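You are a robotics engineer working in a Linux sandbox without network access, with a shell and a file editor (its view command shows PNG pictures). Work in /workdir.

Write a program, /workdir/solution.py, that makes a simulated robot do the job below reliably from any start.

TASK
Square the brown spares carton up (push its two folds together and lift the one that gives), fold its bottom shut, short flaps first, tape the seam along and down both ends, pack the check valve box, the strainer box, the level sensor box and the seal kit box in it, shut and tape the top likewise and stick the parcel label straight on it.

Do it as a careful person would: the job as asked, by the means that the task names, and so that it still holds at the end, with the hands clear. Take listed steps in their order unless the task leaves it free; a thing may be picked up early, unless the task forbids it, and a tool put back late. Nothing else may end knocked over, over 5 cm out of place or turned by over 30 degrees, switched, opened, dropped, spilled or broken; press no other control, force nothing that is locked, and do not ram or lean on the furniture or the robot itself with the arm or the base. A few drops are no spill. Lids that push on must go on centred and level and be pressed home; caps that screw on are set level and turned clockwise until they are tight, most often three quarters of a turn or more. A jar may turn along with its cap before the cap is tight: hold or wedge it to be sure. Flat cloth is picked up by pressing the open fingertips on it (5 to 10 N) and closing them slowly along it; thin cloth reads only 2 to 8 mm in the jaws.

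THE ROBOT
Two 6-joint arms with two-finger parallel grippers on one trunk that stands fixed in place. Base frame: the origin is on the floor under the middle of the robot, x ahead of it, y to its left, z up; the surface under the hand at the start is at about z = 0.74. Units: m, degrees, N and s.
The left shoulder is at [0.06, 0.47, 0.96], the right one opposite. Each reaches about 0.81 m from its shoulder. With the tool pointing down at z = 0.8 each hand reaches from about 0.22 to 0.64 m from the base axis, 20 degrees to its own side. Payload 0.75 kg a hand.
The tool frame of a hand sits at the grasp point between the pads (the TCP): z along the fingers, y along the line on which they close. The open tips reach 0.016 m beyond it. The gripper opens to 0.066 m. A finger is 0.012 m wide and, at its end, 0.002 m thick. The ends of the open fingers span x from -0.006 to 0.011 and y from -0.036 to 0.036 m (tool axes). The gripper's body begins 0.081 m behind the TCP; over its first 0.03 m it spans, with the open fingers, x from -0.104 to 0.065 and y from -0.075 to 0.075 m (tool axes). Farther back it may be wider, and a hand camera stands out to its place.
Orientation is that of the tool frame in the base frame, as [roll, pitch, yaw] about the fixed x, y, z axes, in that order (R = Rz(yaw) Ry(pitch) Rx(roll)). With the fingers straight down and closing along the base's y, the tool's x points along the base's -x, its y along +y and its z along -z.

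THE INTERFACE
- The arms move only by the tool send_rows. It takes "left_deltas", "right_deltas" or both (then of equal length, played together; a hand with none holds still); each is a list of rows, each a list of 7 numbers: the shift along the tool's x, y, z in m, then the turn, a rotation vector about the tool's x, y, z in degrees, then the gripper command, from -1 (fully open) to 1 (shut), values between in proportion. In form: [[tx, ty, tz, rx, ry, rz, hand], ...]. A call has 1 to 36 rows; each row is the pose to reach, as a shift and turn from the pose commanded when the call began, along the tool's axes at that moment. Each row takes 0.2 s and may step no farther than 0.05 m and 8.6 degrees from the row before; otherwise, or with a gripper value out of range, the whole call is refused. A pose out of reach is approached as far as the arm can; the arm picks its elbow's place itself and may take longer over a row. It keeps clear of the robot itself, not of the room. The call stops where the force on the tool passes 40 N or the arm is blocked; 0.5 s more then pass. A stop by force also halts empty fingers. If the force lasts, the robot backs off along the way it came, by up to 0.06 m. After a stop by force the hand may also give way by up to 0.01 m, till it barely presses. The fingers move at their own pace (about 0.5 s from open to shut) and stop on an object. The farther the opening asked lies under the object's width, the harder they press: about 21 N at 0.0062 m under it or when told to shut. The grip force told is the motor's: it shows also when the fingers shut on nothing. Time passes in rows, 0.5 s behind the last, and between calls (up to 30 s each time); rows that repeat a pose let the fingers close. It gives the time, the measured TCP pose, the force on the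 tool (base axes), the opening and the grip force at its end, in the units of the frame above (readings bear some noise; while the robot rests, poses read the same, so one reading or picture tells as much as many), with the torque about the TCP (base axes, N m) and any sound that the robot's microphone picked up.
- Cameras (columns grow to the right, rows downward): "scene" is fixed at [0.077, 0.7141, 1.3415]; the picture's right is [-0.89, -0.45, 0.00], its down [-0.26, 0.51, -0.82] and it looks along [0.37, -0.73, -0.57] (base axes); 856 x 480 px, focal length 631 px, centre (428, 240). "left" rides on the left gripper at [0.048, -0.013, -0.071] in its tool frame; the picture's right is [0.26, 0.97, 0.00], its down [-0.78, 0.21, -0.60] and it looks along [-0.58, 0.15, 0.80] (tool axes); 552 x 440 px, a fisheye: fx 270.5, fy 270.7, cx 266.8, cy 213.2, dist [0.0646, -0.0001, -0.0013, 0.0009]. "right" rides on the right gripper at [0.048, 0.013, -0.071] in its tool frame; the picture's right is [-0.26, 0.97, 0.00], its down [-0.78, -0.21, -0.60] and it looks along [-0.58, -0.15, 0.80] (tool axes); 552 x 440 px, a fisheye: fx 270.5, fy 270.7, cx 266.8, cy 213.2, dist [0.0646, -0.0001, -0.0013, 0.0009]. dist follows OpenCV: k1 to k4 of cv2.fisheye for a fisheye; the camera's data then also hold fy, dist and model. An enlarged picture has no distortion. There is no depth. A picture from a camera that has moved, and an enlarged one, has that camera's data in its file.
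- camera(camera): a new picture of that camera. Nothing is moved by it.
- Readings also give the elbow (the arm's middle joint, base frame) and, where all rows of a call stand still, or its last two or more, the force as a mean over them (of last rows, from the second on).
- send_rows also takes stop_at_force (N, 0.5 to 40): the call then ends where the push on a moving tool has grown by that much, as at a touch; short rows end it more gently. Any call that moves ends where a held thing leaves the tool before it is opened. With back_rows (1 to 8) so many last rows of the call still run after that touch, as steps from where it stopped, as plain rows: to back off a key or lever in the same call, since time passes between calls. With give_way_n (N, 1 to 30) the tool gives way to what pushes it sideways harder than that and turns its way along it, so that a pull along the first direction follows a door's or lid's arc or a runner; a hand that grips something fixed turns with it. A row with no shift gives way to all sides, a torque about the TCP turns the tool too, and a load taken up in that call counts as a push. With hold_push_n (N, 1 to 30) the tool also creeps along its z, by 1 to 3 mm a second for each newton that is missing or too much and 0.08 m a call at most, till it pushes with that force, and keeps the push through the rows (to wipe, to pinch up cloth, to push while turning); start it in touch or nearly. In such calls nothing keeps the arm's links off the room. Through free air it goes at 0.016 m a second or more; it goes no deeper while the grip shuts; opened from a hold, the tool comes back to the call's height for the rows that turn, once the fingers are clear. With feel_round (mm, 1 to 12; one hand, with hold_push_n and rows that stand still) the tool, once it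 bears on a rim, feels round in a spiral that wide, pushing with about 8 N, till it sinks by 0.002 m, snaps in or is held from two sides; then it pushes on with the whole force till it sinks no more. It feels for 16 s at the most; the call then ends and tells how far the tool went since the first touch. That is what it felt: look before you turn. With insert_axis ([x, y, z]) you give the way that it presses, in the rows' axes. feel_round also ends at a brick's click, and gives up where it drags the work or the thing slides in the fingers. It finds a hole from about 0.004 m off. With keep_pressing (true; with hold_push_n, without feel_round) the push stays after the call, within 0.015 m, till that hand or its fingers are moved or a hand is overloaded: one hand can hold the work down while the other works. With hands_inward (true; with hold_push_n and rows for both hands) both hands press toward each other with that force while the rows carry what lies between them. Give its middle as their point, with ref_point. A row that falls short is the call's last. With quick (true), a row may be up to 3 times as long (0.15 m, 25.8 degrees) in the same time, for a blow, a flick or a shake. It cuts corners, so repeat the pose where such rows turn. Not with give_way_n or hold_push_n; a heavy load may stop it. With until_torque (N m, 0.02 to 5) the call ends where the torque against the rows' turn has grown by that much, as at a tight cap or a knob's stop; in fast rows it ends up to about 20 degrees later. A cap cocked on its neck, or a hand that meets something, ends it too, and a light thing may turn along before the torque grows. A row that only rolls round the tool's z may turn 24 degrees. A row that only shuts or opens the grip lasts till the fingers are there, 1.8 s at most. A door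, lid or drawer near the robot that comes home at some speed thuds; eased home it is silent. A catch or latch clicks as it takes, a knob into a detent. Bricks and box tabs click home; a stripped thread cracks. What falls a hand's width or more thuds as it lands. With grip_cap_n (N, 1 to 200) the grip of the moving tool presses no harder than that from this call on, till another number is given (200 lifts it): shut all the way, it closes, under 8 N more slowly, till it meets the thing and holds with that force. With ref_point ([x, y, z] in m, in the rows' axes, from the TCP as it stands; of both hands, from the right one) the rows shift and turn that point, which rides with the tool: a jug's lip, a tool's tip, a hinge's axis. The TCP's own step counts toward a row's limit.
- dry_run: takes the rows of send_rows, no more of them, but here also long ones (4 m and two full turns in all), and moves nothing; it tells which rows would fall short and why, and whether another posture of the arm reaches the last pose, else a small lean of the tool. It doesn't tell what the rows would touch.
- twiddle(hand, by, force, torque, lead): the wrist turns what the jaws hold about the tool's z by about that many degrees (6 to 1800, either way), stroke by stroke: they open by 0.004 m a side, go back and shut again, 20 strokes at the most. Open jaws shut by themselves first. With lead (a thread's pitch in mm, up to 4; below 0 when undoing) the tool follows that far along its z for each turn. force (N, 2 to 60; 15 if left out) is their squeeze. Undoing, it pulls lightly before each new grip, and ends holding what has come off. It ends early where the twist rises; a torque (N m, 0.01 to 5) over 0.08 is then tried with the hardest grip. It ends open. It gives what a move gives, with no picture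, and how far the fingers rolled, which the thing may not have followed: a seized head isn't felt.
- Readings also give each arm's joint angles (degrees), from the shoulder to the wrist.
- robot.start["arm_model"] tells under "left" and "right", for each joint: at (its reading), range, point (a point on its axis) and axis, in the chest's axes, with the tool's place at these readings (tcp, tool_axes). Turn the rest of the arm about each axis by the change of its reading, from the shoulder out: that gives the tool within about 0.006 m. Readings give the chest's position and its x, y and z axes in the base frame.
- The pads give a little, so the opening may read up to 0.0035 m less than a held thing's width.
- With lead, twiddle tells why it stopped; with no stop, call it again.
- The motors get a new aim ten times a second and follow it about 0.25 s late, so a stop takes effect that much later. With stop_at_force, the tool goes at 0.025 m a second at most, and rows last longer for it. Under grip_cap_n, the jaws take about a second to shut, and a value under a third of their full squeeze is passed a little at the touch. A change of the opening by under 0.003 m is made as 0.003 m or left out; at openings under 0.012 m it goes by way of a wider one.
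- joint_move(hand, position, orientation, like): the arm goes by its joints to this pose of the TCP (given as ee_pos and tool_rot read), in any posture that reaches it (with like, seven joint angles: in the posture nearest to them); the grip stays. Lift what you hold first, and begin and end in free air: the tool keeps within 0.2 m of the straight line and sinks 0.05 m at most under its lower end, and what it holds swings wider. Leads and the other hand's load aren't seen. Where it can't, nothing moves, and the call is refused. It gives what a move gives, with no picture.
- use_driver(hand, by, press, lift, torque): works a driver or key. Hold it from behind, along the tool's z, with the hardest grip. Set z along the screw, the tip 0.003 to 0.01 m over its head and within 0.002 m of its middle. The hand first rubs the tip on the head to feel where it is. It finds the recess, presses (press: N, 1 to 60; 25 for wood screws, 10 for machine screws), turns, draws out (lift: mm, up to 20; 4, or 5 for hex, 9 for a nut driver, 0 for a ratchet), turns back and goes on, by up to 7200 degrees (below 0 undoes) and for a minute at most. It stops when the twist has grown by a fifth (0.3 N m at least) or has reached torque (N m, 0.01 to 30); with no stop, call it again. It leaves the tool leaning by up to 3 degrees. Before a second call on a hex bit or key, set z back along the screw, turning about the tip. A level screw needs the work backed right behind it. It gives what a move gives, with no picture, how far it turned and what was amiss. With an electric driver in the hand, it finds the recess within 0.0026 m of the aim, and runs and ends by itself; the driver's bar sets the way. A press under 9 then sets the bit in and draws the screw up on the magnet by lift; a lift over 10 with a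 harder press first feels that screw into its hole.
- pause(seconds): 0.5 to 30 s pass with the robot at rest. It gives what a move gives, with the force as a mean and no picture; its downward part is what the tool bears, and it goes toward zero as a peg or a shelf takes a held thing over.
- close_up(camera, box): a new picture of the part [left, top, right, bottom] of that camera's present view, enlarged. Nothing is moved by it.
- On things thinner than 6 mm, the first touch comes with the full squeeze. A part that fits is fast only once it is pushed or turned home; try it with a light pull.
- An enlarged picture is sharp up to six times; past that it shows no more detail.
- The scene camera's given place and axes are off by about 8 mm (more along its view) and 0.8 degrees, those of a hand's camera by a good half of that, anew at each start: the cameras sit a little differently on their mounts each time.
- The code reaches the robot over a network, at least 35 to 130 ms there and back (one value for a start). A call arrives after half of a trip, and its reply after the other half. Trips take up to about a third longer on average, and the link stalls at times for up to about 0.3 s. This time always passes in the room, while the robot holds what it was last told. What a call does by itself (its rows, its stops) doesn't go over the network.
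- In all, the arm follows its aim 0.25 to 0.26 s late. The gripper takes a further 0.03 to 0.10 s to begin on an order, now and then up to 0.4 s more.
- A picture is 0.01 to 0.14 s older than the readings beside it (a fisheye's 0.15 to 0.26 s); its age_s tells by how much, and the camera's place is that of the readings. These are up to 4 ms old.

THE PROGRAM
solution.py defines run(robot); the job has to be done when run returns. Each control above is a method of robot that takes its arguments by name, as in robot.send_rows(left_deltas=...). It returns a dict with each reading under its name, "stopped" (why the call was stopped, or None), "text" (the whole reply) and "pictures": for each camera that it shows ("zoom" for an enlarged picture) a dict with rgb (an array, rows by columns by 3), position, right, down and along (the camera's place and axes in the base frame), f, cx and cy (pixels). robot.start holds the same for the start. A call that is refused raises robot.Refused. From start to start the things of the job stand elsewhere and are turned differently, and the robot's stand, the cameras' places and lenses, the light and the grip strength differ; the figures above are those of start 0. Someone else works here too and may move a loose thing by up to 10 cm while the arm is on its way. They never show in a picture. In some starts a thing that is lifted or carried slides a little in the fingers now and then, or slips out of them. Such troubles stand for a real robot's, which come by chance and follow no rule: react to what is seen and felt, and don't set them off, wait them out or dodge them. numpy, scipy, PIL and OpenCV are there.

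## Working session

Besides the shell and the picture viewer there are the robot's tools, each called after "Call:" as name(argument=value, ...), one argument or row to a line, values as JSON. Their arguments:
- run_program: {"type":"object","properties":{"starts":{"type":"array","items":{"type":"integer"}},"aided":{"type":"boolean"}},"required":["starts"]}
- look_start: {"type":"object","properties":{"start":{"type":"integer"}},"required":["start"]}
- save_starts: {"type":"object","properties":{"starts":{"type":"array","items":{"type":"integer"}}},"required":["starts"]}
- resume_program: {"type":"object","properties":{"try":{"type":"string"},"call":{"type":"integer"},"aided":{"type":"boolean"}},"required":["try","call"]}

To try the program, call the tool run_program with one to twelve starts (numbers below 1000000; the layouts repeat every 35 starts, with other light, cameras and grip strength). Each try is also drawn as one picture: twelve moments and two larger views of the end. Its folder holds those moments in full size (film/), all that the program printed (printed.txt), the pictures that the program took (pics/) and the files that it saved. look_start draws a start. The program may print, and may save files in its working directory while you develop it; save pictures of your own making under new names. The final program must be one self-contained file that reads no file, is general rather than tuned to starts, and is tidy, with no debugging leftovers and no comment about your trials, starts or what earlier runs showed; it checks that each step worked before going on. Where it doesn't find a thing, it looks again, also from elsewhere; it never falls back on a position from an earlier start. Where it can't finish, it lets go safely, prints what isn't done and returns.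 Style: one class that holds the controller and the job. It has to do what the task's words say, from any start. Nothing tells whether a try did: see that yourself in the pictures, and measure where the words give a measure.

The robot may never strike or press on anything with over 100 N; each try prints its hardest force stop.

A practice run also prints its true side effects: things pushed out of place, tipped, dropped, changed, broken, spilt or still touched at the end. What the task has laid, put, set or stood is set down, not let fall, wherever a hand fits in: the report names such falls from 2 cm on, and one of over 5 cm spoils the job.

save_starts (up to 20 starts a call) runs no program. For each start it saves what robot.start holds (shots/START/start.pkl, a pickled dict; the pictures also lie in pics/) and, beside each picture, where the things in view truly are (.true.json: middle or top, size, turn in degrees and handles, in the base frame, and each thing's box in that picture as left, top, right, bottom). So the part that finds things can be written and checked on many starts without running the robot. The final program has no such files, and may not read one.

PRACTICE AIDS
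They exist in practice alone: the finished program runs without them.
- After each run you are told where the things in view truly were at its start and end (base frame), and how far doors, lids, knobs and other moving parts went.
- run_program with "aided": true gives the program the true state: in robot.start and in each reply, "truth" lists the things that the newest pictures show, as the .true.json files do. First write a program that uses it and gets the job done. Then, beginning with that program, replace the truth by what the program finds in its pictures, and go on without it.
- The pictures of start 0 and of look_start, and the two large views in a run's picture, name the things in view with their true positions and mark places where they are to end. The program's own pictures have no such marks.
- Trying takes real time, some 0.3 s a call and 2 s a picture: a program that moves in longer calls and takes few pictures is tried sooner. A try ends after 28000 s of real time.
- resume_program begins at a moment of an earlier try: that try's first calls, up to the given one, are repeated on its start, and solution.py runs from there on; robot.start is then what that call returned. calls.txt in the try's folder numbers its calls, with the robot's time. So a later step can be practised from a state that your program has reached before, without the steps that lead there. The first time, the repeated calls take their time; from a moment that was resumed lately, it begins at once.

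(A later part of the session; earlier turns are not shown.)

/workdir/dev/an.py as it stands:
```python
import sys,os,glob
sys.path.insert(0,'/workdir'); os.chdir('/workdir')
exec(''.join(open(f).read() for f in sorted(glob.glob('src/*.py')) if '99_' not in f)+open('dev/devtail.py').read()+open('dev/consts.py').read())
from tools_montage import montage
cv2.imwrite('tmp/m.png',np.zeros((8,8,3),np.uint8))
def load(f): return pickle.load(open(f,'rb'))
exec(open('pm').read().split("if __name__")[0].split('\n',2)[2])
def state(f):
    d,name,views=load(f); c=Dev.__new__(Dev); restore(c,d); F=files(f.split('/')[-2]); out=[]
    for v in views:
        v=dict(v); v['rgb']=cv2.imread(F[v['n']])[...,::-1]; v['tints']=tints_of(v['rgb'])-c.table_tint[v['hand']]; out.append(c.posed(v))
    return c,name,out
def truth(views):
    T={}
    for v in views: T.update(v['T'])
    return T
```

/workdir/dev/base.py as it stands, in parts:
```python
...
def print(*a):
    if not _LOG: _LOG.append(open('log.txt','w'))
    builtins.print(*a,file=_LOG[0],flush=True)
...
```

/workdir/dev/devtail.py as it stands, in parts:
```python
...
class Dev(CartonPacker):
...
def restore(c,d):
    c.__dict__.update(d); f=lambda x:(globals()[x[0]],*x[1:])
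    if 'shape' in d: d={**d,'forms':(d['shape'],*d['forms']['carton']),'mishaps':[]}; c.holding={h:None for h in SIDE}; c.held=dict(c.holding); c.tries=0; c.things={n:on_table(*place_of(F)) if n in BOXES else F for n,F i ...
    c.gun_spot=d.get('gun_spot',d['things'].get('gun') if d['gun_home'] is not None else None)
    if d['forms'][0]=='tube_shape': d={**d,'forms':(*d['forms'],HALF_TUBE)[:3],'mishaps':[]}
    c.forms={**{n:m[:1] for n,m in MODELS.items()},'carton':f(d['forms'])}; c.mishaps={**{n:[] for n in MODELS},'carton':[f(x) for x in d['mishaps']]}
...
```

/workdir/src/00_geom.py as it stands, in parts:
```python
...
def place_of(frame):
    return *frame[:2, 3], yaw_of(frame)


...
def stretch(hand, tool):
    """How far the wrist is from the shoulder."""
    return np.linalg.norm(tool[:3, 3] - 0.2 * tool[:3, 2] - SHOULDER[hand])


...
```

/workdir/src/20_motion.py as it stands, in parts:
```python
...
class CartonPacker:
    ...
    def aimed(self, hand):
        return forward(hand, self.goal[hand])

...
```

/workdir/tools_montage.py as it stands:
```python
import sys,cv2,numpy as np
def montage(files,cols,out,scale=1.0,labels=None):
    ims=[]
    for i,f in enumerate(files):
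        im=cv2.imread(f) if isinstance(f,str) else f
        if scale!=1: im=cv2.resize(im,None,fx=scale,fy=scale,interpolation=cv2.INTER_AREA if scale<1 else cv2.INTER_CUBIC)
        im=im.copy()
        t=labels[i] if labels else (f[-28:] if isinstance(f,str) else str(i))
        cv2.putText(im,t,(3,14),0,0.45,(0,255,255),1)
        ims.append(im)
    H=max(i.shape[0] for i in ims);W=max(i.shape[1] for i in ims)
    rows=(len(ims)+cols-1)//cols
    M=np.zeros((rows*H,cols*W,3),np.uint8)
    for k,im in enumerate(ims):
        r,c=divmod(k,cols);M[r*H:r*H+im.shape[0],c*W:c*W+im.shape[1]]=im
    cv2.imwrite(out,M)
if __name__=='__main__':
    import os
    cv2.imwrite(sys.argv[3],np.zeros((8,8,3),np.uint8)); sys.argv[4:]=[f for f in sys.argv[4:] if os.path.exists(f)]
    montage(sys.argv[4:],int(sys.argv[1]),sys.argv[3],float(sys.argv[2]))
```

Call:
run_program(
  starts=[62,53,67,68],
  aided=true,
)

```text
start 62: the program ran to its end; ended at 569 s after 269 calls; force stops 1, the hardest at 40 N; side effects: none; picture: runs/066_start62/film.png
truly, at the start (base frame, m): brown spares carton middle [0.449, -0.117, 0.742], turned -105.0 degrees; check valve box middle [0.296, 0.051, 0.757], turned 126.0 degrees; brown spares carton inside top [0.408, -0.105, 0.818], turned -105.0 degrees; strainer box middle [0.328, 0.285, 0.76], turned -150.0 degrees; level sensor box middle [0.49, 0.291, 0.755], turned 99.0 degrees; seal kit box middle [0.397, 0.208, 0.754], turned 167.0 degrees; parcel label middle [0.517, 0.115, 0.815], turned -89.0 degrees; brown spares carton left bottom flap middle [0.378, -0.061, 0.748], turned to 0.0 degrees (shut 90.0, open 0.0); brown spares carton front bottom flap middle [0.365, -0.094, 0.742], turned to 0.0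 degrees (shut 90.0, open 0.0); brown spares carton left wall middle [0.458, -0.083, 0.748], turned to 2.0 degrees (shut 90.0, open 0.0); brown spares carton back bottom flap middle [0.326, -0.238, 0.751], turned to 0.0 degrees (shut 90.0, open 0.0); brown spares carton back wall middle [0.409, -0.261, 0.751], turned to 178.0 degrees (shut 90.0, open 0.0); brown spares carton left top flap middle [0.537, -0.105, 0.748], turned to 0.0 degrees (shut 90.0, open 0.0); brown spares carton front top flap middle [0.532, -0.139, 0.742], turned to 0.0 degrees (shut 90.0, open 0.0); brown spares carton back top flap middle [0.492, -0.284, 0.751], turned to 0.0 degrees (shut 90.0, open 0.0); label feeder middle [0.543, 0.116, 0.777], turned -89.0 degrees
truly, at the end (base frame, m): brown spares carton middle [0.328, -0.104, 0.742], turned -90.0 degrees; check valve box middle [0.53, 0.416, 0.757], turned -177.0 degrees; brown spares carton inside top [0.286, -0.104, 0.818], turned -90.0 degrees; strainer box middle [0.328, 0.285, 0.76], turned -150.0 degrees; level sensor box middle [0.49, 0.291, 0.755], turned 99.0 degrees; seal kit box middle [0.397, 0.208, 0.754], turned 167.0 degrees; parcel label middle [0.517, 0.115, 0.815], turned -89.0 degrees; brown spares carton left bottom flap middle [0.246, -0.069, 0.748], turned to 0.3 degrees (shut 90.0, open 0.0); brown spares carton left wall middle [0.328, -0.068, 0.748], turned to 2.0 degrees (shut 90.0, open 0.0); brown spares carton back bottom flap middle [0.243, -0.254, 0.751], turned to 0.0 degrees (shut 90.0, open 0.0); brown spares carton back wall middle [0.329, -0.254, 0.751], turned to 178.0 degrees (shut 90.0, open 0.0); brown spares carton front bottom flap middle [0.242, -0.104, 0.742], turned to 0.0 degrees (shut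 90.0, open 0.0); brown spares carton left top flap middle [0.41, -0.068, 0.748], turned to 0.0 degrees (shut 90.0, open 0.0); brown spares carton back top flap middle [0.415, -0.253, 0.751], turned to 0.0 degrees (shut 90.0, open 0.0); brown spares carton front top flap middle [0.415, -0.103, 0.742], turned to 0.0 degrees (shut 90.0, open 0.0); label feeder middle [0.543, 0.116, 0.777], turned -89.0 degrees
truly, parts that move: brown spares carton left bottom flap turns from 90 (shut) to 0 (open) degrees: 0 at the start, 0 to 0.3 on the way, 0.3 at the end; brown spares carton front bottom flap turns from 90 (shut) to 0 (open) degrees: 0 at the start, 0 to 0.1 on the way, 0 at the end; brown spares carton left wall turns from 90 (shut) to 0 (open) degrees: 2 at the start, 2 to 2 on the way, 2 at the end; brown spares carton back bottom flap turns from 90 (shut) to 0 (open) degrees: 0 at the start, 0 to 0 on the way, 0 at the end; brown spares carton back wall turns from 90 (shut) to 0 (open) degrees: 178 at the start, 178 to 178 on the way, 178 at the end; brown spares carton left top flap turns from 90 (shut) to 0 (open) degrees: 0 at the start, 0 to 0 on the way, 0 at the end; brown spares carton front top flap turns from 90 (shut) to 0 (open) degrees: 0 at the start, 0 to 0 on the way, 0 at the end; brown spares carton back top flap turns from 90 (shut) to 0 (open) degrees: 0 at the start, 0 to 0 on the way, 0 at the end

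start 53: the program ran to its end; ended at 269 s after 130 calls; force stops 0; side effects: pk carton right is still touched; pk carton does not stay where it was left; picture: runs/066_start53/film.png
truly, at the start (base frame, m): brown spares carton middle [0.328, -0.2, 0.742], turned -90.0 degrees; check valve box middle [0.625, 0.08, 0.757], turned -113.0 degrees; brown spares carton inside top [0.286, -0.201, 0.818], turned -90.0 degrees; strainer box middle [0.472, 0.209, 0.76], turned 97.0 degrees; level sensor box middle [0.381, 0.194, 0.755], turned -120.0 degrees; seal kit box middle [0.28, 0.061, 0.754], turned 90.0 degrees; parcel label middle [0.454, 0.062, 0.815], turned -117.0 degrees; label feeder middle [0.478, 0.051, 0.777], turned -117.0 degrees; brown spares carton left wall middle [0.328, -0.165, 0.748], turned to 2.0 degrees (shut 90.0, open 0.0); brown spares carton left top flap middle [0.41, -0.165, 0.748], turned to 0.0 degrees (shut 90.0, open 0.0); brown spares carton front top flap middle [0.414, -0.2, 0.742], turned to 0.0 degrees (shut 90.0, open 0.0); brown spares carton back wall middle [0.329, -0.35, 0.751], turned to 178.0 degrees (shut 90.0, open 0.0); brown spares carton left bottom flap middle [0.245, -0.166, 0.748], turned to 0.0 degrees (shut 90.0, open 0.0); brown spares carton back top flap middle [0.415, -0.35, 0.751], turned to 0.0 degrees (shut 90.0, open 0.0); brown spares carton front bottom flap middle [0.242, -0.201, 0.742], turned to 0.0 degrees (shut 90.0, open 0.0); brown spares carton back bottom flap middle [0.242, -0.351, 0.751], turned to 0.0 degrees (shut 90.0, open 0.0)
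truly, at the end (base frame, m): brown spares carton middle [0.506, -0.507, 0.95], turned -130.0 degrees; check valve box middle [0.405, 0.303, 0.757], turned -18.0 degrees; strainer box middle [0.472, 0.209, 0.76], turned 97.0 degrees; level sensor box middle [0.381, 0.194, 0.755], turned -120.0 degrees; seal kit box middle [0.502, 0.343, 0.754], turned 174.0 degrees; parcel label middle [0.454, 0.062, 0.815], turned -117.0 degrees; brown spares carton right wall middle [0.485, -0.463, 1.089], turned to 78.4 degrees (shut 90.0, open 0.0); brown spares carton back wall middle [0.507, -0.368, 1.015], turned to 101.6 degrees (shut 90.0, open 0.0); brown spares carton right top flap middle [0.566, -0.471, 1.104], turned to 0.0 degrees (shut 90.0, open 0.0); brown spares carton right bottom flap middle [0.404, -0.456, 1.074], turned to 0.1 degrees (shut 90.0, open 0.0); brown spares carton back top flap middle [0.592, -0.375, 1.03], turned to -1.2 degrees (shut 90.0, open 0.0); brown spares carton back bottom flap middle [0.423, -0.36, 1.0], turned to -0.3 degrees (shut 90.0, open 0.0); brown spares carton front top flap middle [0.591, -0.514, 0.965], turned to 0.7 degrees (shut 90.0, open 0.0); brown spares carton front bottom flap middle [0.421, -0.499, 0.935], turned to 0.4 degrees (shut 90.0, open 0.0); brown spares carton left wall middle [0.528, -0.411, 0.876], turned to 78.4 degrees (shut 90.0, open 0.0); brown spares carton left top flap middle [0.609, -0.419, 0.891], turned to 1.2 degrees (shut 90.0, open 0.0)
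truly, parts that move: brown spares carton left wall turns from 90 (shut) to 0 (open) degrees: 2 at the start, 2 to 135.1 on the way, 78.4 at the end; brown spares carton left top flap turns from 90 (shut) to 0 (open) degrees: 0 at the start, 0 to 1.2 on the way, 1.2 at the end; brown spares carton front top flap turns from 90 (shut) to 0 (open) degrees: 0 at the start, 0 to 0.7 on the way, 0.7 at the end; brown spares carton back wall turns from 90 (shut) to 0 (open) degrees: 178 at the start, 45 to 178 on the way, 101.6 at the end; brown spares carton left bottom flap turns from 90 (shut) to 0 (open) degrees: 0 at the start, 0 to 0 on the way, 0 at the end; brown spares carton back top flap turns from 90 (shut) to 0 (open) degrees: 0 at the start, -2 to 0 on the way, -1.2 at the end; brown spares carton front bottom flap turns from 90 (shut) to 0 (open) degrees: 0 at the start, 0 to 0.5 on the way, 0.4 at the end; brown spares carton back bottom flap turns from 90 (shut) to 0 (open) degrees: 0 at the start, -0.3 to 0 on the way, -0.3 at the end
Trouble: the left hand cannot work at [ 0.451 -0.414  1.063].
Trouble: the left hand cannot work at [ 0.598 -0.225  0.907].
Trouble: the left hand cannot work at [ 0.451 -0.414  1.063].
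Trouble: the left hand cannot work at [ 0.598 -0.225  0.907].
Trouble: the left hand cannot work at [ 0.451 -0.414  1.063].
Trouble: the left hand cannot work at [ 0.598 -0.225  0.907].
Trouble: the left hand cannot work at [ 0.451 -0.414  1.063].
Trouble: the left hand cannot work at [ 0.598 -0.225  0.907].
Trouble: the left hand cannot work at [ 0.451 -0.414  1.063].
Trouble: the left hand cannot work at [ 0.598 -0.225  0.907].
Trouble: the left hand cannot work at [ 0.451 -0.414  1.063].

start 67: the program ran to its end; ended at 356 s after 190 calls; force stops 0; side effects: none; picture: runs/066_start67/film.png
truly, at the start (base frame, m): check valve box middle [0.339, -0.056, 0.757], turned 148.0 degrees; brown spares carton inside top [0.458, -0.214, 0.818], turned -102.0 degrees; strainer box middle [0.445, 0.133, 0.76], turned -38.0 degrees; level sensor box middle [0.432, 0.035, 0.755], turned 4.0 degrees; seal kit box middle [0.343, 0.179, 0.754], turned -126.0 degrees; parcel label middle [0.537, 0.104, 0.815], turned -92.0 degrees; brown spares carton front bottom flap middle [0.414, -0.204, 0.742], turned to 0.0 degrees (shut 90.0, open 0.0); brown spares carton left bottom flap middle [0.426, -0.171, 0.748], turned to 0.0 degrees (shut 90.0, open 0.0); brown spares carton left wall middle [0.506, -0.189, 0.748], turned to 2.0 degrees (shut 90.0, open 0.0); brown spares carton back bottom flap middle [0.382, -0.351, 0.751], turned to 0.0 degrees (shut 90.0, open 0.0); brown spares carton back wall middle [0.466, -0.369, 0.751], turned to 178.0 degrees (shut 90.0, open 0.0); brown spares carton right bottom flap middle [0.378, -0.386, 0.744], turned to -0.0 degrees (shut 90.0, open 0.0); brown spares carton right wall middle [0.459, -0.404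, 0.744], turned to 2.0 degrees (shut 90.0, open 0.0); brown spares carton front top flap middle [0.583, -0.242, 0.742], turned to 0.0 degrees (shut 90.0, open 0.0); brown spares carton left top flap middle [0.587, -0.207, 0.748], turned to 0.0 degrees (shut 90.0, open 0.0); brown spares carton back top flap middle [0.551, -0.388, 0.751], turned to 0.0 degrees (shut 90.0, open 0.0)
truly, at the end (base frame, m): brown spares carton middle [0.499, -0.223, 0.742], turned -102.0 degrees; check valve box middle [0.388, 0.279, 0.757], turned 174.0 degrees; brown spares carton inside top [0.458, -0.214, 0.818], turned -102.0 degrees; strainer box middle [0.425, 0.179, 0.76], turned -29.0 degrees; level sensor box middle [0.585, 0.338, 0.755], turned 25.0 degrees; seal kit box middle [0.486, 0.279, 0.754], turned -165.0 degrees; parcel label middle [0.537, 0.104, 0.815], turned -92.0 degrees; brown spares carton left bottom flap middle [0.426, -0.171, 0.748], turned to 0.0 degrees (shut 90.0, open 0.0); brown spares carton front bottom flap middle [0.414, -0.204, 0.742], turned to 0.0 degrees (shut 90.0, open 0.0); brown spares carton left wall middle [0.506, -0.189, 0.748], turned to 2.0 degrees (shut 90.0, open 0.0); brown spares carton back bottom flap middle [0.382, -0.351, 0.751], turned to 0.0 degrees (shut 90.0, open 0.0); brown spares carton right bottom flap middle [0.378, -0.386, 0.744], turned to -0.0 degrees (shut 90.0, open 0.0); label feeder middle [0.563, 0.103, 0.777], turned -92.0 degrees; brown spares carton back wall middle [0.466, -0.369, 0.751], turned to 178.0 degrees (shut 90.0, open 0.0); brown spares carton right wall middle [0.459, -0.404, 0.744], turned to 2.0 degrees (shut 90.0, open 0.0); brown spares carton left top flap middle [0.587, -0.207,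 0.748], turned to 0.0 degrees (shut 90.0, open 0.0)
truly, parts that move: brown spares carton front bottom flap turns from 90 (shut) to 0 (open) degrees: 0 at the start, 0 to 0 on the way, 0 at the end; brown spares carton left bottom flap turns from 90 (shut) to 0 (open) degrees: 0 at the start, 0 to 0 on the way, 0 at the end; brown spares carton left wall turns from 90 (shut) to 0 (open) degrees: 2 at the start, 2 to 2 on the way, 2 at the end; brown spares carton back bottom flap turns from 90 (shut) to 0 (open) degrees: 0 at the start, 0 to 0 on the way, 0 at the end; brown spares carton back wall turns from 90 (shut) to 0 (open) degrees: 178 at the start, 178 to 178 on the way, 178 at the end; brown spares carton right bottom flap turns from 90 (shut) to 0 (open) degrees: -0 at the start, -0 to -0 on the way, -0 at the end; brown spares carton right wall turns from 90 (shut) to 0 (open) degrees: 2 at the start, 2 to 2 on the way, 2 at the end; brown spares carton front top flap turns from 90 (shut) to 0 (open) degrees: 0 at the start, 0 to 0 on the way, 0 at the end
Trouble: the left hand cannot reach [ 0.479 -0.122  0.76 ].
Trouble: the left hand cannot reach [ 0.479 -0.125  0.761].
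Trouble: the left hand cannot reach [ 0.479 -0.122  0.761].
Trouble: the left hand cannot reach [ 0.478 -0.124  0.761].
Trouble: the left hand cannot reach [ 0.479 -0.123  0.76 ].
Trouble: the left hand cannot reach [ 0.479 -0.123  0.761].

start 68: the program ran to its end; ended at 510 s after 245 calls; force stops 1, the hardest at 40 N; side effects: none; picture: runs/066_start68/film.png
truly, at the start (base frame, m): brown spares carton middle [0.403, -0.142, 0.742], turned -99.0 degrees; check valve box middle [0.283, 0.07, 0.757], turned -81.0 degrees; brown spares carton inside top [0.362, -0.135, 0.818], turned -99.0 degrees; strainer box middle [0.357, 0.275, 0.76], turned -164.0 degrees; level sensor box middle [0.392, 0.046, 0.755], turned 81.0 degrees; seal kit box middle [0.564, -0.003, 0.754], turned -124.0 degrees; parcel label middle [0.497, 0.119, 0.815], turned -58.0 degrees; brown spares carton back top flap middle [0.466, -0.303, 0.751], turned to 0.0 degrees (shut 90.0, open 0.0); brown spares carton back wall middle [0.38, -0.29, 0.751], turned to 178.0 degrees (shut 90.0, open 0.0); brown spares carton back bottom flap middle [0.295, -0.277, 0.751], turned to 0.0 degrees (shut 90.0, open 0.0); brown spares carton front top flap middle [0.489, -0.155, 0.742], turned to 0.0 degrees (shut 90.0, open 0.0); brown spares carton left top flap middle [0.49, -0.12, 0.748], turned to 0.0 degrees (shut 90.0, open 0.0); brown spares carton left wall middle [0.409, -0.107, 0.748], turned to 2.0 degrees (shut 90.0, open 0.0); label feeder middle [0.519, 0.132, 0.777], turned -58.0 degrees; brown spares carton front bottom flap middle [0.318, -0.129, 0.742], turned to 0.0 degrees (shut 90.0, open 0.0); brown spares carton left bottom flap middle [0.327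, -0.094, 0.748], turned to 0.0 degrees (shut 90.0, open 0.0)
truly, at the end (base frame, m): brown spares carton middle [0.282, -0.057, 0.864], turned -80.0 degrees; check valve box middle [0.48, 0.281, 0.757], turned -14.0 degrees; brown spares carton inside top [0.358, -0.043, 0.906], turned -80.0 degrees; strainer box middle [0.357, 0.275, 0.76], turned -164.0 degrees; level sensor box middle [0.519, 0.422, 0.755], turned -176.0 degrees; seal kit box middle [0.58, 0.342, 0.754], turned -154.0 degrees; parcel label middle [0.509, 0.126, 0.815], turned -86.0 degrees; brown spares carton front bottom flap middle [0.282, -0.057, 0.95], turned to -0.5 degrees (shut 90.0, open 0.0); brown spares carton left bottom flap middle [0.344, 0.026, 0.909], turned to 88.8 degrees (shut 90.0, open 0.0); brown spares carton right bottom flap middle [0.373, -0.118, 0.91], turned to 86.6 degrees (shut 90.0, open 0.0); brown spares carton back bottom flap middle [0.434, -0.036, 0.95], turned to 0.3 degrees (shut 90.0, open 0.0); brown spares carton left wall middle [0.339, 0.064, 0.864], turned to 87.6 degrees (shut 90.0, open 0.0); brown spares carton right wall middle [0.378, -0.156, 0.864], turned to 87.6 degrees (shut 90.0, open 0.0); brown spares carton back wall middle [0.435, -0.036, 0.864], turned to 92.4 degrees (shut 90.0, open 0.0); brown spares carton left top flap middle [0.339, 0.064, 0.782], turned to -0.0 degrees (shut 90.0, open 0.0); brown spares carton right top flap middle [0.378, -0.156, 0.782], turned to -0.0 degrees (shut 90.0, open 0.0)
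truly, parts that move: brown spares carton back top flap turns from 90 (shut) to 0 (open) degrees: 0 at the start, 0 to 0.3 on the way, -0 at the end; brown spares carton back wall turns from 90 (shut) to 0 (open) degrees: 178 at the start, 45 to 178 on the way, 92.4 at the end; brown spares carton back bottom flap turns from 90 (shut) to 0 (open) degrees: 0 at the start, -14.1 to 0.4 on the way, 0.3 at the end; brown spares carton front top flap turns from 90 (shut) to 0 (open) degrees: 0 at the start, 0 to 1.4 on the way, 1.4 at the end; brown spares carton left top flap turns from 90 (shut) to 0 (open) degrees: 0 at the start, 0 to 0 on the way, -0 at the end; brown spares carton left wall turns from 90 (shut) to 0 (open) degrees: 2 at the start, 2 to 135 on the way, 87.6 at the end; brown spares carton front bottom flap turns from 90 (shut) to 0 (open) degrees: 0 at the start, -0.6 to 0.2 on the way, -0.5 at the end; brown spares carton left bottom flap turns from 90 (shut) to 0 (open) degrees: 0 at the start, 0 to 146.2 on the way, 88.8 at the end
Trouble: the seal kit box did not get to its place.
```

```bash
cd /workdir; for s in 62 53 68; do echo "#### $s"; awk '/== survey/{p=1} p' runs/066_start$s/log.txt | cut -c1-140 | sed 's/B[-0-9./]* T[-0-9./]*//; s/[0-9]*\/[0-9]*\/[0-9]*\/[0-9/]*/../' | awk '/TROUBLE/{t++} t<7' | grep -v "lag \|places" | head -$([ $s = 53 ] && echo 22 || echo 50); done
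```

```text
#### 62
== survey tries 1 call 39 t 96 wall 100
 [41] check clo 72 mv 2,-0,-1 err 7,-0,1,1
 [46] check con 70 mv -1,0,-0 err 6,-0,1,1
 [62] carto clo 81 mv -1,0,-0 err 5,4,-1,0
 [72] carto clo 85 mv 1,-14,-3 err 3,1,-1,1
 STOP 74 square_u37 stopped in row 11 (right hand): the force on the tool passed its limit at 40 N (the readings are from after th
  <83> square_u53 le -4,-3,10 re -0,1,1 C 11,-2,3 y-1 t0 w2   
  <85> square_u54 le -4,-3,9 re -1,1,2 C 11,-2,3 y-1 t0 w2   
  <87> square_u55 le -4,-4,10 re 1,-1,4 C 11,-2,3 y-1 t0 w2   
  <89> square_u57 le -2,-2,6 re 1,-0,3 C 13,-1,3 y-1 t0 w2   
  <91> square_u58 le -1,-1,6 re -1,0,3 C 13,-1,3 y-1 t0 w2   
  <94> square_u60 le -0,-0,7 re -1,-1,3 C 13,-1,3 y-1 t0 w2   
  <96> square_u61 le -0,-1,7 re 0,1,2 C 13,-1,3 y-1 t0 w2   
  <98> square_u62 le -0,-0,7 re -1,1,0 C 13,-1,3 y-1 t0 w2   
 [104] carto ins 12/46/89 mv 16,2,-1 err 4,3,0,0 form [4] w2 
 [108] carto clo 79 mv -1,-1,0 err 3,1,1,1 form [3] w2 
  <120> square_u53 le 0,-0,-0 re -1,1,-2 C -8,-1,1 y-1 t0 w2   
  <122> square_u54 le 1,0,-1 re -1,1,-1 C -8,-1,1 y-1 t0 w2   
  <124> square_u55 le 1,0,-1 re 1,-0,1 C -8,-1,1 y-1 t0 w2   
  <126> square_u57 le 0,-1,-2 re 1,0,-0 C -8,-1,1 y-1 t0 w2   
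  <128> square_u58 le 1,0,-2 re -2,-1,1 C -8,-1,1 y-1 t0 w2   
  <131> square_u60 le 1,0,-1 re -0,0,1 C -8,-1,1 y-1 t0 w2   
  <133> square_u61 le 2,0,-1 re 1,-0,-0 C -8,-1,1 y-1 t0 w2   
  <135> square_u62 le 2,1,-1 re -1,0,-2 C -8,-1,1 y-1 t0 w2   
 [139] carto ins 16/33/83 mv -4,2,0 err 4,3,-0,1 form [6] w2 
 [143] carto clo 78 mv -1,-2,0 err 4,1,1,1 form [3] w2 
  <155> square_u53 le 0,-1,-0 re -1,1,-2 C -8,-0,1 y-0 t0 w2   
  <157> square_u54 le -0,-1,-1 re -1,1,-1 C -9,-0,1 y-0 t0 w2   
  <159> square_u55 le -0,-1,-1 re 1,-0,-0 C -9,-0,1 y-0 t0 w2   
  <161> square_u57 le -0,-1,-2 re 1,-0,-0 C -9,-0,1 y-0 t0 w2   
  <163> square_u58 le 1,0,-2 re -1,1,0 C -9,-0,1 y-0 t0 w2   
  <166> square_u60 le 1,1,-1 re -1,1,1 C -9,-0,1 y-0 t0 w2   
  <168> square_u61 le 1,1,-1 re 1,0,0 C -9,-0,1 y-0 t0 w2   
  <170> square_u62 le 1,1,-0 re -1,1,-3 C -9,-0,1 y-0 t0 w2   
 [174] carto ins 12/28/88 mv -5,1,0 err 3,2,0,0 form [4] w2 
 [178] carto clo 79 mv 1,-2,0 err 4,0,1,0 form [3] w2 
  <188> square_u53 le 0,-1,-0 re -0,1,-1 C -8,-0,1 y-0 t0 w2   
  <190> square_u54 le 0,-1,-0 re -1,1,-0 C -8,-0,1 y-0 t0 w2   
  <192> square_u55 le 0,-1,-0 re 2,-1,2 C -8,-0,1 y-0 t0 w2   
  <194> square_u57 le -1,-0,-2 re 2,0,1 C -8,-0,1 y-0 t0 w2   
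  <196> square_u58 le 0,0,-1 re -1,1,1 C -8,-0,1 y-0 t0 w2   
  <199> square_u60 le 1,0,-1 re 0,0,1 C -8,-0,1 y-0 t0 w2   
  <201> square_u61 le 1,0,-0 re 1,-0,-1 C -8,-0,1 y-0 t0 w2   
  <203> square_u62 le 1,0,-0 re -1,0,-1 C -8,-0,1 y-0 t0 w2   
 [207] carto ins 13/29/88 mv -5,3,0 err 3,3,-0,0 form [4] w2 
 [211] carto clo 78 mv 0,-2,0 err 4,1,1,1 form [3] w2 
  <219> square_u53 le 1,-1,-1 re -1,3,-1 C -8,-0,1 y-1 t0 w2   
  <221> square_u54 le 0,-0,-1 re -1,1,-0 C -8,-0,1 y-1 t0 w2   
  <223> square_u55 le 0,-0,-1 re 2,-1,2 C -8,-0,1 y-1 t0 w2   
  <225> square_u57 le -0,-1,-3 re 1,-1,1 C -8,-0,1 y-1 t0 w2   
#### 53
== survey tries 1 call 38 t 88 wall 91
 [40] seal  clo 50 mv 3,-2,0 err -2,3,-1,0
 [42] seal  con .. mv 1,-0,-0 err -2,2,-2,0
 [53] check clo 70 mv -2,1,-4 err 3,-3,2,1
 [59] check ins 71 mv 2,-1,-0 err 4,-4,2,1
 [61] check clo 74 mv -1,1,-0 err 2,-3,2,1
 [66] check con 73 mv -0,-0,-0 err 2,-3,1,1
 [79] carto clo 80 mv 1,2,1 err -3,4,-0,1
 [88] carto clo 82 mv 0,-8,-1 err -1,2,-1,1
  <98> square_u53 le 3,-4,-1 re -1,-2,5 C -1,-4,4 y-1 t1 w91   
  <100> square_u54 le 4,-4,-2 re -2,-3,3 C -1,-4,4 y-1 t1 w91   
  <102> square_u55 le 3,-4,-1 re -1,-3,10 C -2,-4,4 y-1 t1 w91   
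  <104> square_u57 le -2,-1,-1 re 2,-4,10 C -1,-4,3 y-1 t0 w92   
  <106> square_u58 le -1,0,-2 re -4,-6,20 C 14,-3,3 y-0 t0 w135   
  <109> square_u60 le 0,0,-1 re 14,-3,21 C 12,0,17 y-2 t7 w135   
  <111> square_u61 le 0,0,0 re 0,-0,-1 C -132,5,39 y1 t19 w129   
  <113> square_u62 le 0,1,0 re -2,-0,-3 C -155,6,66 y1 t35 w118   
 [117] carto ins .. NO form [88] w82 
 [121] carto ins .. NO form [88] w77 
 [129] carto ins .. mv -300,-193,-20 err 6,-3,5,14 form [37] w84 
 TROUBLE 129 the left hand cannot work at [ 0.451 -0.414  1.063] ['is_squar2070', 'inspect1182', 'look_at1092']
 TROUBLE 130 the left hand cannot work at [ 0.598 -0.225  0.907] ['open_tub2067', 'square_u1363', 'close_in1196']
#### 68
== survey tries 1 call 40 t 96 wall 98
 [42] check clo 74 mv -1,-0,-1 err -0,-2,-0,-0
 [45] check con 72 mv 0,1,0 err -0,-1,-1,0
 [59] level clo 62 mv -1,-1,1 err -1,1,-2,-0
 [62] level con .. mv -3,-0,0 err -4,1,-2,0
 [72] seal  clo 36 mv -2,-1,-1 err 2,-0,-0,0
 [81] seal  ins 42 mv -3,-2,-2 err 1,0,1,-1
 [83] seal  clo 49 mv 1,1,0 err 2,1,-0,-0
 [92] seal  ins .. mv -12,14,-5 err 1,-2,0,-1
 [94] seal  clo 51 mv 1,1,0 err 2,-0,-0,-0
 [97] seal  con 39 mv -0,0,-0 err 1,-0,-1,-1
 STOP 101 put_box5 stopped in row 4 (left hand): the force on the tool passed its limit at 40 N (the readings are from after the 
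 TROUBLE 106 the seal kit box did not get to its place ['open_tub2064', 'clear_bo1715', 'move_box1706']
 [118] carto ins 92 mv -0,-0,-0 err -2,1,2,0
 [120] check clo 76 mv -1,-1,1 err -1,-2,1,0
 [124] check con 64 mv 1,0,0 err -0,-2,1,0
 [136] seal  clo .. NO
 [138] seal  ins .. NO
 [140] seal  ins .. NO
 [144] seal  ins .. mv -289,-84,-26 err 1,3,-1,0
 [146] seal  ins 46 mv -1,-1,-0 err 1,2,-0,0
 [148] seal  clo 55 mv 0,-0,0 err 1,2,-1,0
 [153] seal  con 35 mv -1,-0,0 err 0,1,-2,0
 [165] carto clo 85 mv 1,-0,0 err -1,1,-0,0
 [175] carto clo 84 mv -2,-7,-1 err -1,-0,-2,0
  <186> square_u53 le 4,-3,-1 re -3,-5,5 C -2,-0,5 y-0 t1 w91   
  <188> square_u54 le 4,-3,-2 re -3,-7,5 C -3,-1,5 y-0 t0 w91   
  <190> square_u55 le 3,-3,-1 re -3,-9,12 C -3,-1,5 y-0 t0 w91   
  <192> square_u57 le -1,2,-1 re 1,-8,11 C -3,-2,4 y-0 t0 w92   
  <194> square_u58 le -1,2,-1 re -3,-13,21 C 16,-7,4 y-0 t0 w135   
  <197> square_u60 le -0,2,-0 re 5,-12,21 C 17,-6,4 y-1 t0 w135   
  <199> square_u61 le 0,2,-0 re 5,-6,11 C -11,1,4 y-1 t0 w98   
  <201> square_u62 le 0,2,-0 re -3,-5,-1 C -12,0,4 y-1 t0 w93   
 [205] carto ins 89 mv -13,3,-1 err -1,3,4,1 form [93] w93 
== square tries 2 call 205 t 396 wall 391
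 [208] carto clo .. mv 15,-55,-7 err 14,-53,-0,-6 form [76] w93 
 [212] carto ins 80 mv -0,0,-0 err -2,3,3,0 form [93] w93 
 [226] carto ins 69 mv 2,0,0 err -2,2,2,0 form [2, -1, -1, 0] w88 
== stand tries 1 call 226 t 446 wall 440
 [230] carto clo 77 mv 0,-1,-0 err -2,1,-1,0 form [2, -1, -3, 0] w88 
 [245] carto ins 70 mv 0,3,0 err -1,1,0,0 form [3, -1, -1, 84] w88 
== shortsb tries 1 call 245 t 509 wall 496
```

```bash
cd /workdir; ./pm 066_start62 3 0.8 83 120 108 066_start53 102 109 113; grep -n "square_u" runs/064_start62/log.txt | head -3; sed -n '70,82p;106,120p' runs/066_start62/calls.txt
```

```text
17:  <72> square_u38 le 4,-2,-0 re -7,-1,-2 C -3,-5,1 y-2 t0 w2 B./0/0/0 T./0/0/0  
18:  <75> square_u38 le 5,-0,-1 re -7,-1,-3 C -2,-6,1 y-2 t0 w2 B./0/0/0 T./0/0/0  
19:  <78> square_u38 le 5,-2,0 re -7,-0,-2 C -2,-6,1 y-2 t0 w2 B./0/0/0 T./0/0/0  
70 163.0 s send_rows
71 163.1 s camera
72 163.2 s camera
73 165.5 s send_rows
74 168.2 s send_rows
75 169.8 s send_rows
76 171.6 s send_rows
77 173.4 s send_rows
78 175.4 s send_rows
79 177.2 s send_rows
80 179.2 s send_rows
81 183.4 s send_rows
82 187.1 s send_rows
106 235.3 s send_rows
107 235.4 s camera
108 235.5 s camera
109 237.5 s send_rows
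110 240.7 s send_rows
111 242.7 s send_rows
112 244.5 s send_rows
113 246.5 s send_rows
114 248.3 s send_rows
115 250.3 s send_rows
116 252.1 s send_rows
117 254.2 s send_rows
118 258.2 s send_rows
119 261.8 s send_rows
120 261.9 s close_up
```

View /workdir/tmp/m.png

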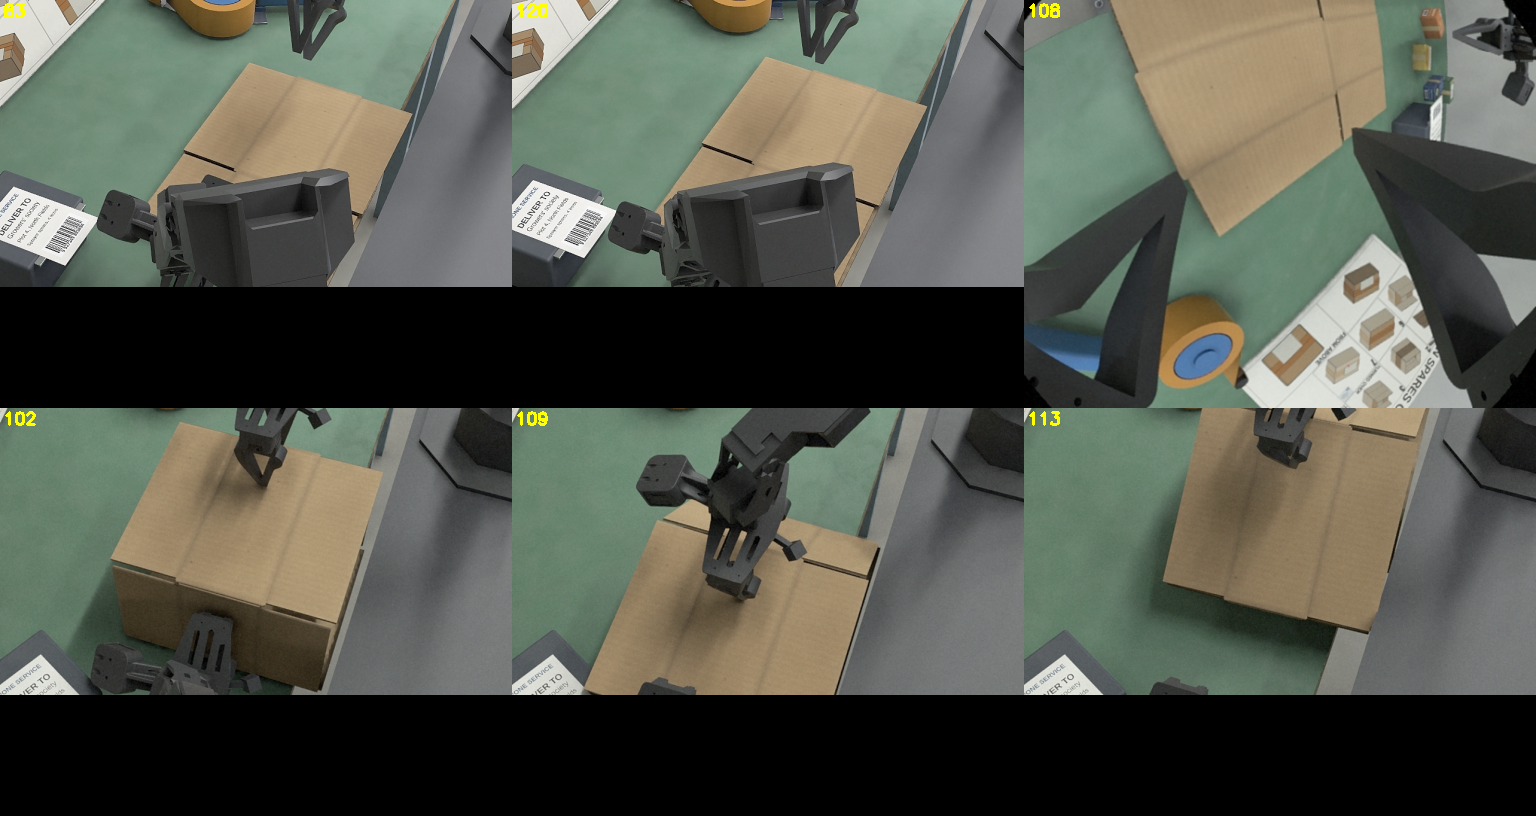

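```bash
cd /workdir; export OMP_NUM_THREADS=1; cat > tmp/t8.py <<'E'
exec(open('/workdir/dev/an.py').read())
last=None
for f in sorted(glob.glob('runs/066_start68/r0*.pkl'))[7:24]:
    d,name,views=load(f); T=truth(views); print(f[-13:],[(n[:5],T[n]['centre'],T[n]['yaw']) for n in('parcel label','seal kit box','check valve box') if n in T])
d,name,views=load(sorted(glob.glob('runs/066_start67/r01*cart.pkl'))[0]); c=Dev.__new__(Dev); restore(c,d); print(c.goal['left'],place_of(c.carton),c.aimed('left')[:3,3],stretch('left',c.aimed('left')))
E
timeout 200 python3 tmp/t8.py; sed -n '20,34p' runs/066_start67/log.txt | cut -c1-140;  ./pm 066_start68 4 0.6 72 83 94 97
```

```text
r0040stra.pkl [('parce', [0.497, 0.119, 0.815], -58.0), ('seal ', [0.564, -0.003, 0.754], -124.0), ('check', [0.283, 0.07, 0.757], -81.0)]
r0042chec.pkl [('parce', [0.497, 0.119, 0.815], -58.0), ('seal ', [0.564, -0.003, 0.754], -124.0), ('check', [0.283, 0.07, 0.757], -81.0)]
r0045chec.pkl [('parce', [0.497, 0.119, 0.815], -58.0), ('seal ', [0.564, -0.003, 0.754], -124.0), ('check', [0.283, 0.07, 0.757], -81.0)]
r0059leve.pkl [('parce', [0.497, 0.119, 0.815], -58.0), ('seal ', [0.564, -0.003, 0.754], -124.0), ('check', [0.481, 0.281, 0.757], -14.0)]
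r0062leve.pkl [('parce', [0.497, 0.119, 0.815], -58.0), ('seal ', [0.564, -0.003, 0.754], -124.0), ('check', [0.481, 0.281, 0.757], -14.0)]
r0072seal.pkl [('parce', [0.497, 0.119, 0.815], -58.0), ('seal ', [0.564, -0.003, 0.754], -124.0), ('check', [0.481, 0.281, 0.757], -14.0)]
r0081seal.pkl [('parce', [0.497, 0.119, 0.815], -58.0), ('seal ', [0.495, 0.016, 0.754], -125.0), ('check', [0.481, 0.281, 0.757], -14.0)]
r0083seal.pkl [('parce', [0.497, 0.119, 0.815], -58.0), ('seal ', [0.495, 0.016, 0.754], -125.0), ('check', [0.481, 0.281, 0.757], -14.0)]
r0092seal.pkl [('parce', [0.509, 0.126, 0.815], -86.0), ('seal ', [0.458, 0.057, 0.754], -130.0), ('check', [0.481, 0.281, 0.757], -14.0)]
r0094seal.pkl [('parce', [0.509, 0.126, 0.815], -86.0), ('seal ', [0.458, 0.057, 0.754], -130.0), ('check', [0.481, 0.281, 0.757], -14.0)]
r0097seal.pkl [('parce', [0.509, 0.126, 0.815], -86.0), ('seal ', [0.458, 0.057, 0.754], -130.0), ('check', [0.481, 0.281, 0.757], -14.0)]
r0118cart.pkl [('parce', [0.509, 0.126, 0.815], -86.0), ('seal ', [0.581, 0.333, 0.754], -157.0), ('check', [0.481, 0.281, 0.757], -14.0)]
r0120chec.pkl [('parce', [0.509, 0.126, 0.815], -86.0), ('seal ', [0.581, 0.333, 0.754], -157.0), ('check', [0.481, 0.281, 0.757], -14.0)]
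r0124chec.pkl [('parce', [0.509, 0.126, 0.815], -86.0), ('seal ', [0.581, 0.333, 0.754], -157.0), ('check', [0.481, 0.281, 0.757], -14.0)]
r0136seal.pkl [('parce', [0.509, 0.126, 0.815], -86.0), ('seal ', [0.581, 0.333, 0.754], -157.0), ('check', [0.48, 0.281, 0.757], -14.0)]
r0138seal.pkl [('parce', [0.509, 0.126, 0.815], -86.0), ('seal ', [0.581, 0.333, 0.754], -157.0), ('check', [0.48, 0.281, 0.757], -14.0)]
r0140seal.pkl [('parce', [0.509, 0.126, 0.815], -86.0), ('seal ', [0.581, 0.333, 0.754], -157.0), ('check', [0.48, 0.281, 0.757], -14.0)]
[  51.4736   57.4923   51.502  -148.123   -23.2182   50.6781] (np.float64(0.4934237377715729), np.float64(-0.22084253104318644), np.float64(78.20687822001638)) [ 0.4765 -0.1199  0.8499] 0.5690539801612569
 [74] level con 50/50/11/6 mv 1,1,-0 err -4,3,-4,-0
 lag take_b 1
 lag releas 2
 [85] check clo 74 mv 0,1,-1 err 6,3,2,0
 [90] check con 72 mv 0,-0,-0 err 6,3,1,0
 lag take_b 4
 lag releas 2
 [106] carto clo 69 mv -2,-2,-0 err -1,3,1,-0
 TROUBLE 109 the left hand cannot reach [ 0.479 -0.122  0.76 ] ['open_tub2066', 'slide_fl1327', 'both999']
 [117] carto ins 90 mv 2,3,0 err 2,6,1,0
 places [(0.49, -0.22, 78), (0.34, -0.15, 93), (0.36, -0.05, 100)] edge 0.263
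 [121] carto clo 57 mv -6,-3,-0 err -4,3,3,-0
 TROUBLE 123 the left hand cannot reach [ 0.479 -0.125  0.761] ['open_tub2066', 'slide_fl1327', 'both999']
 [131] carto ins 87 mv 5,3,0 err 1,6,1,0
 places [(0.49, -0.22, 78), (0.34, -0.15, 93), (0.36, -0.05, 100)] edge 0.263
```

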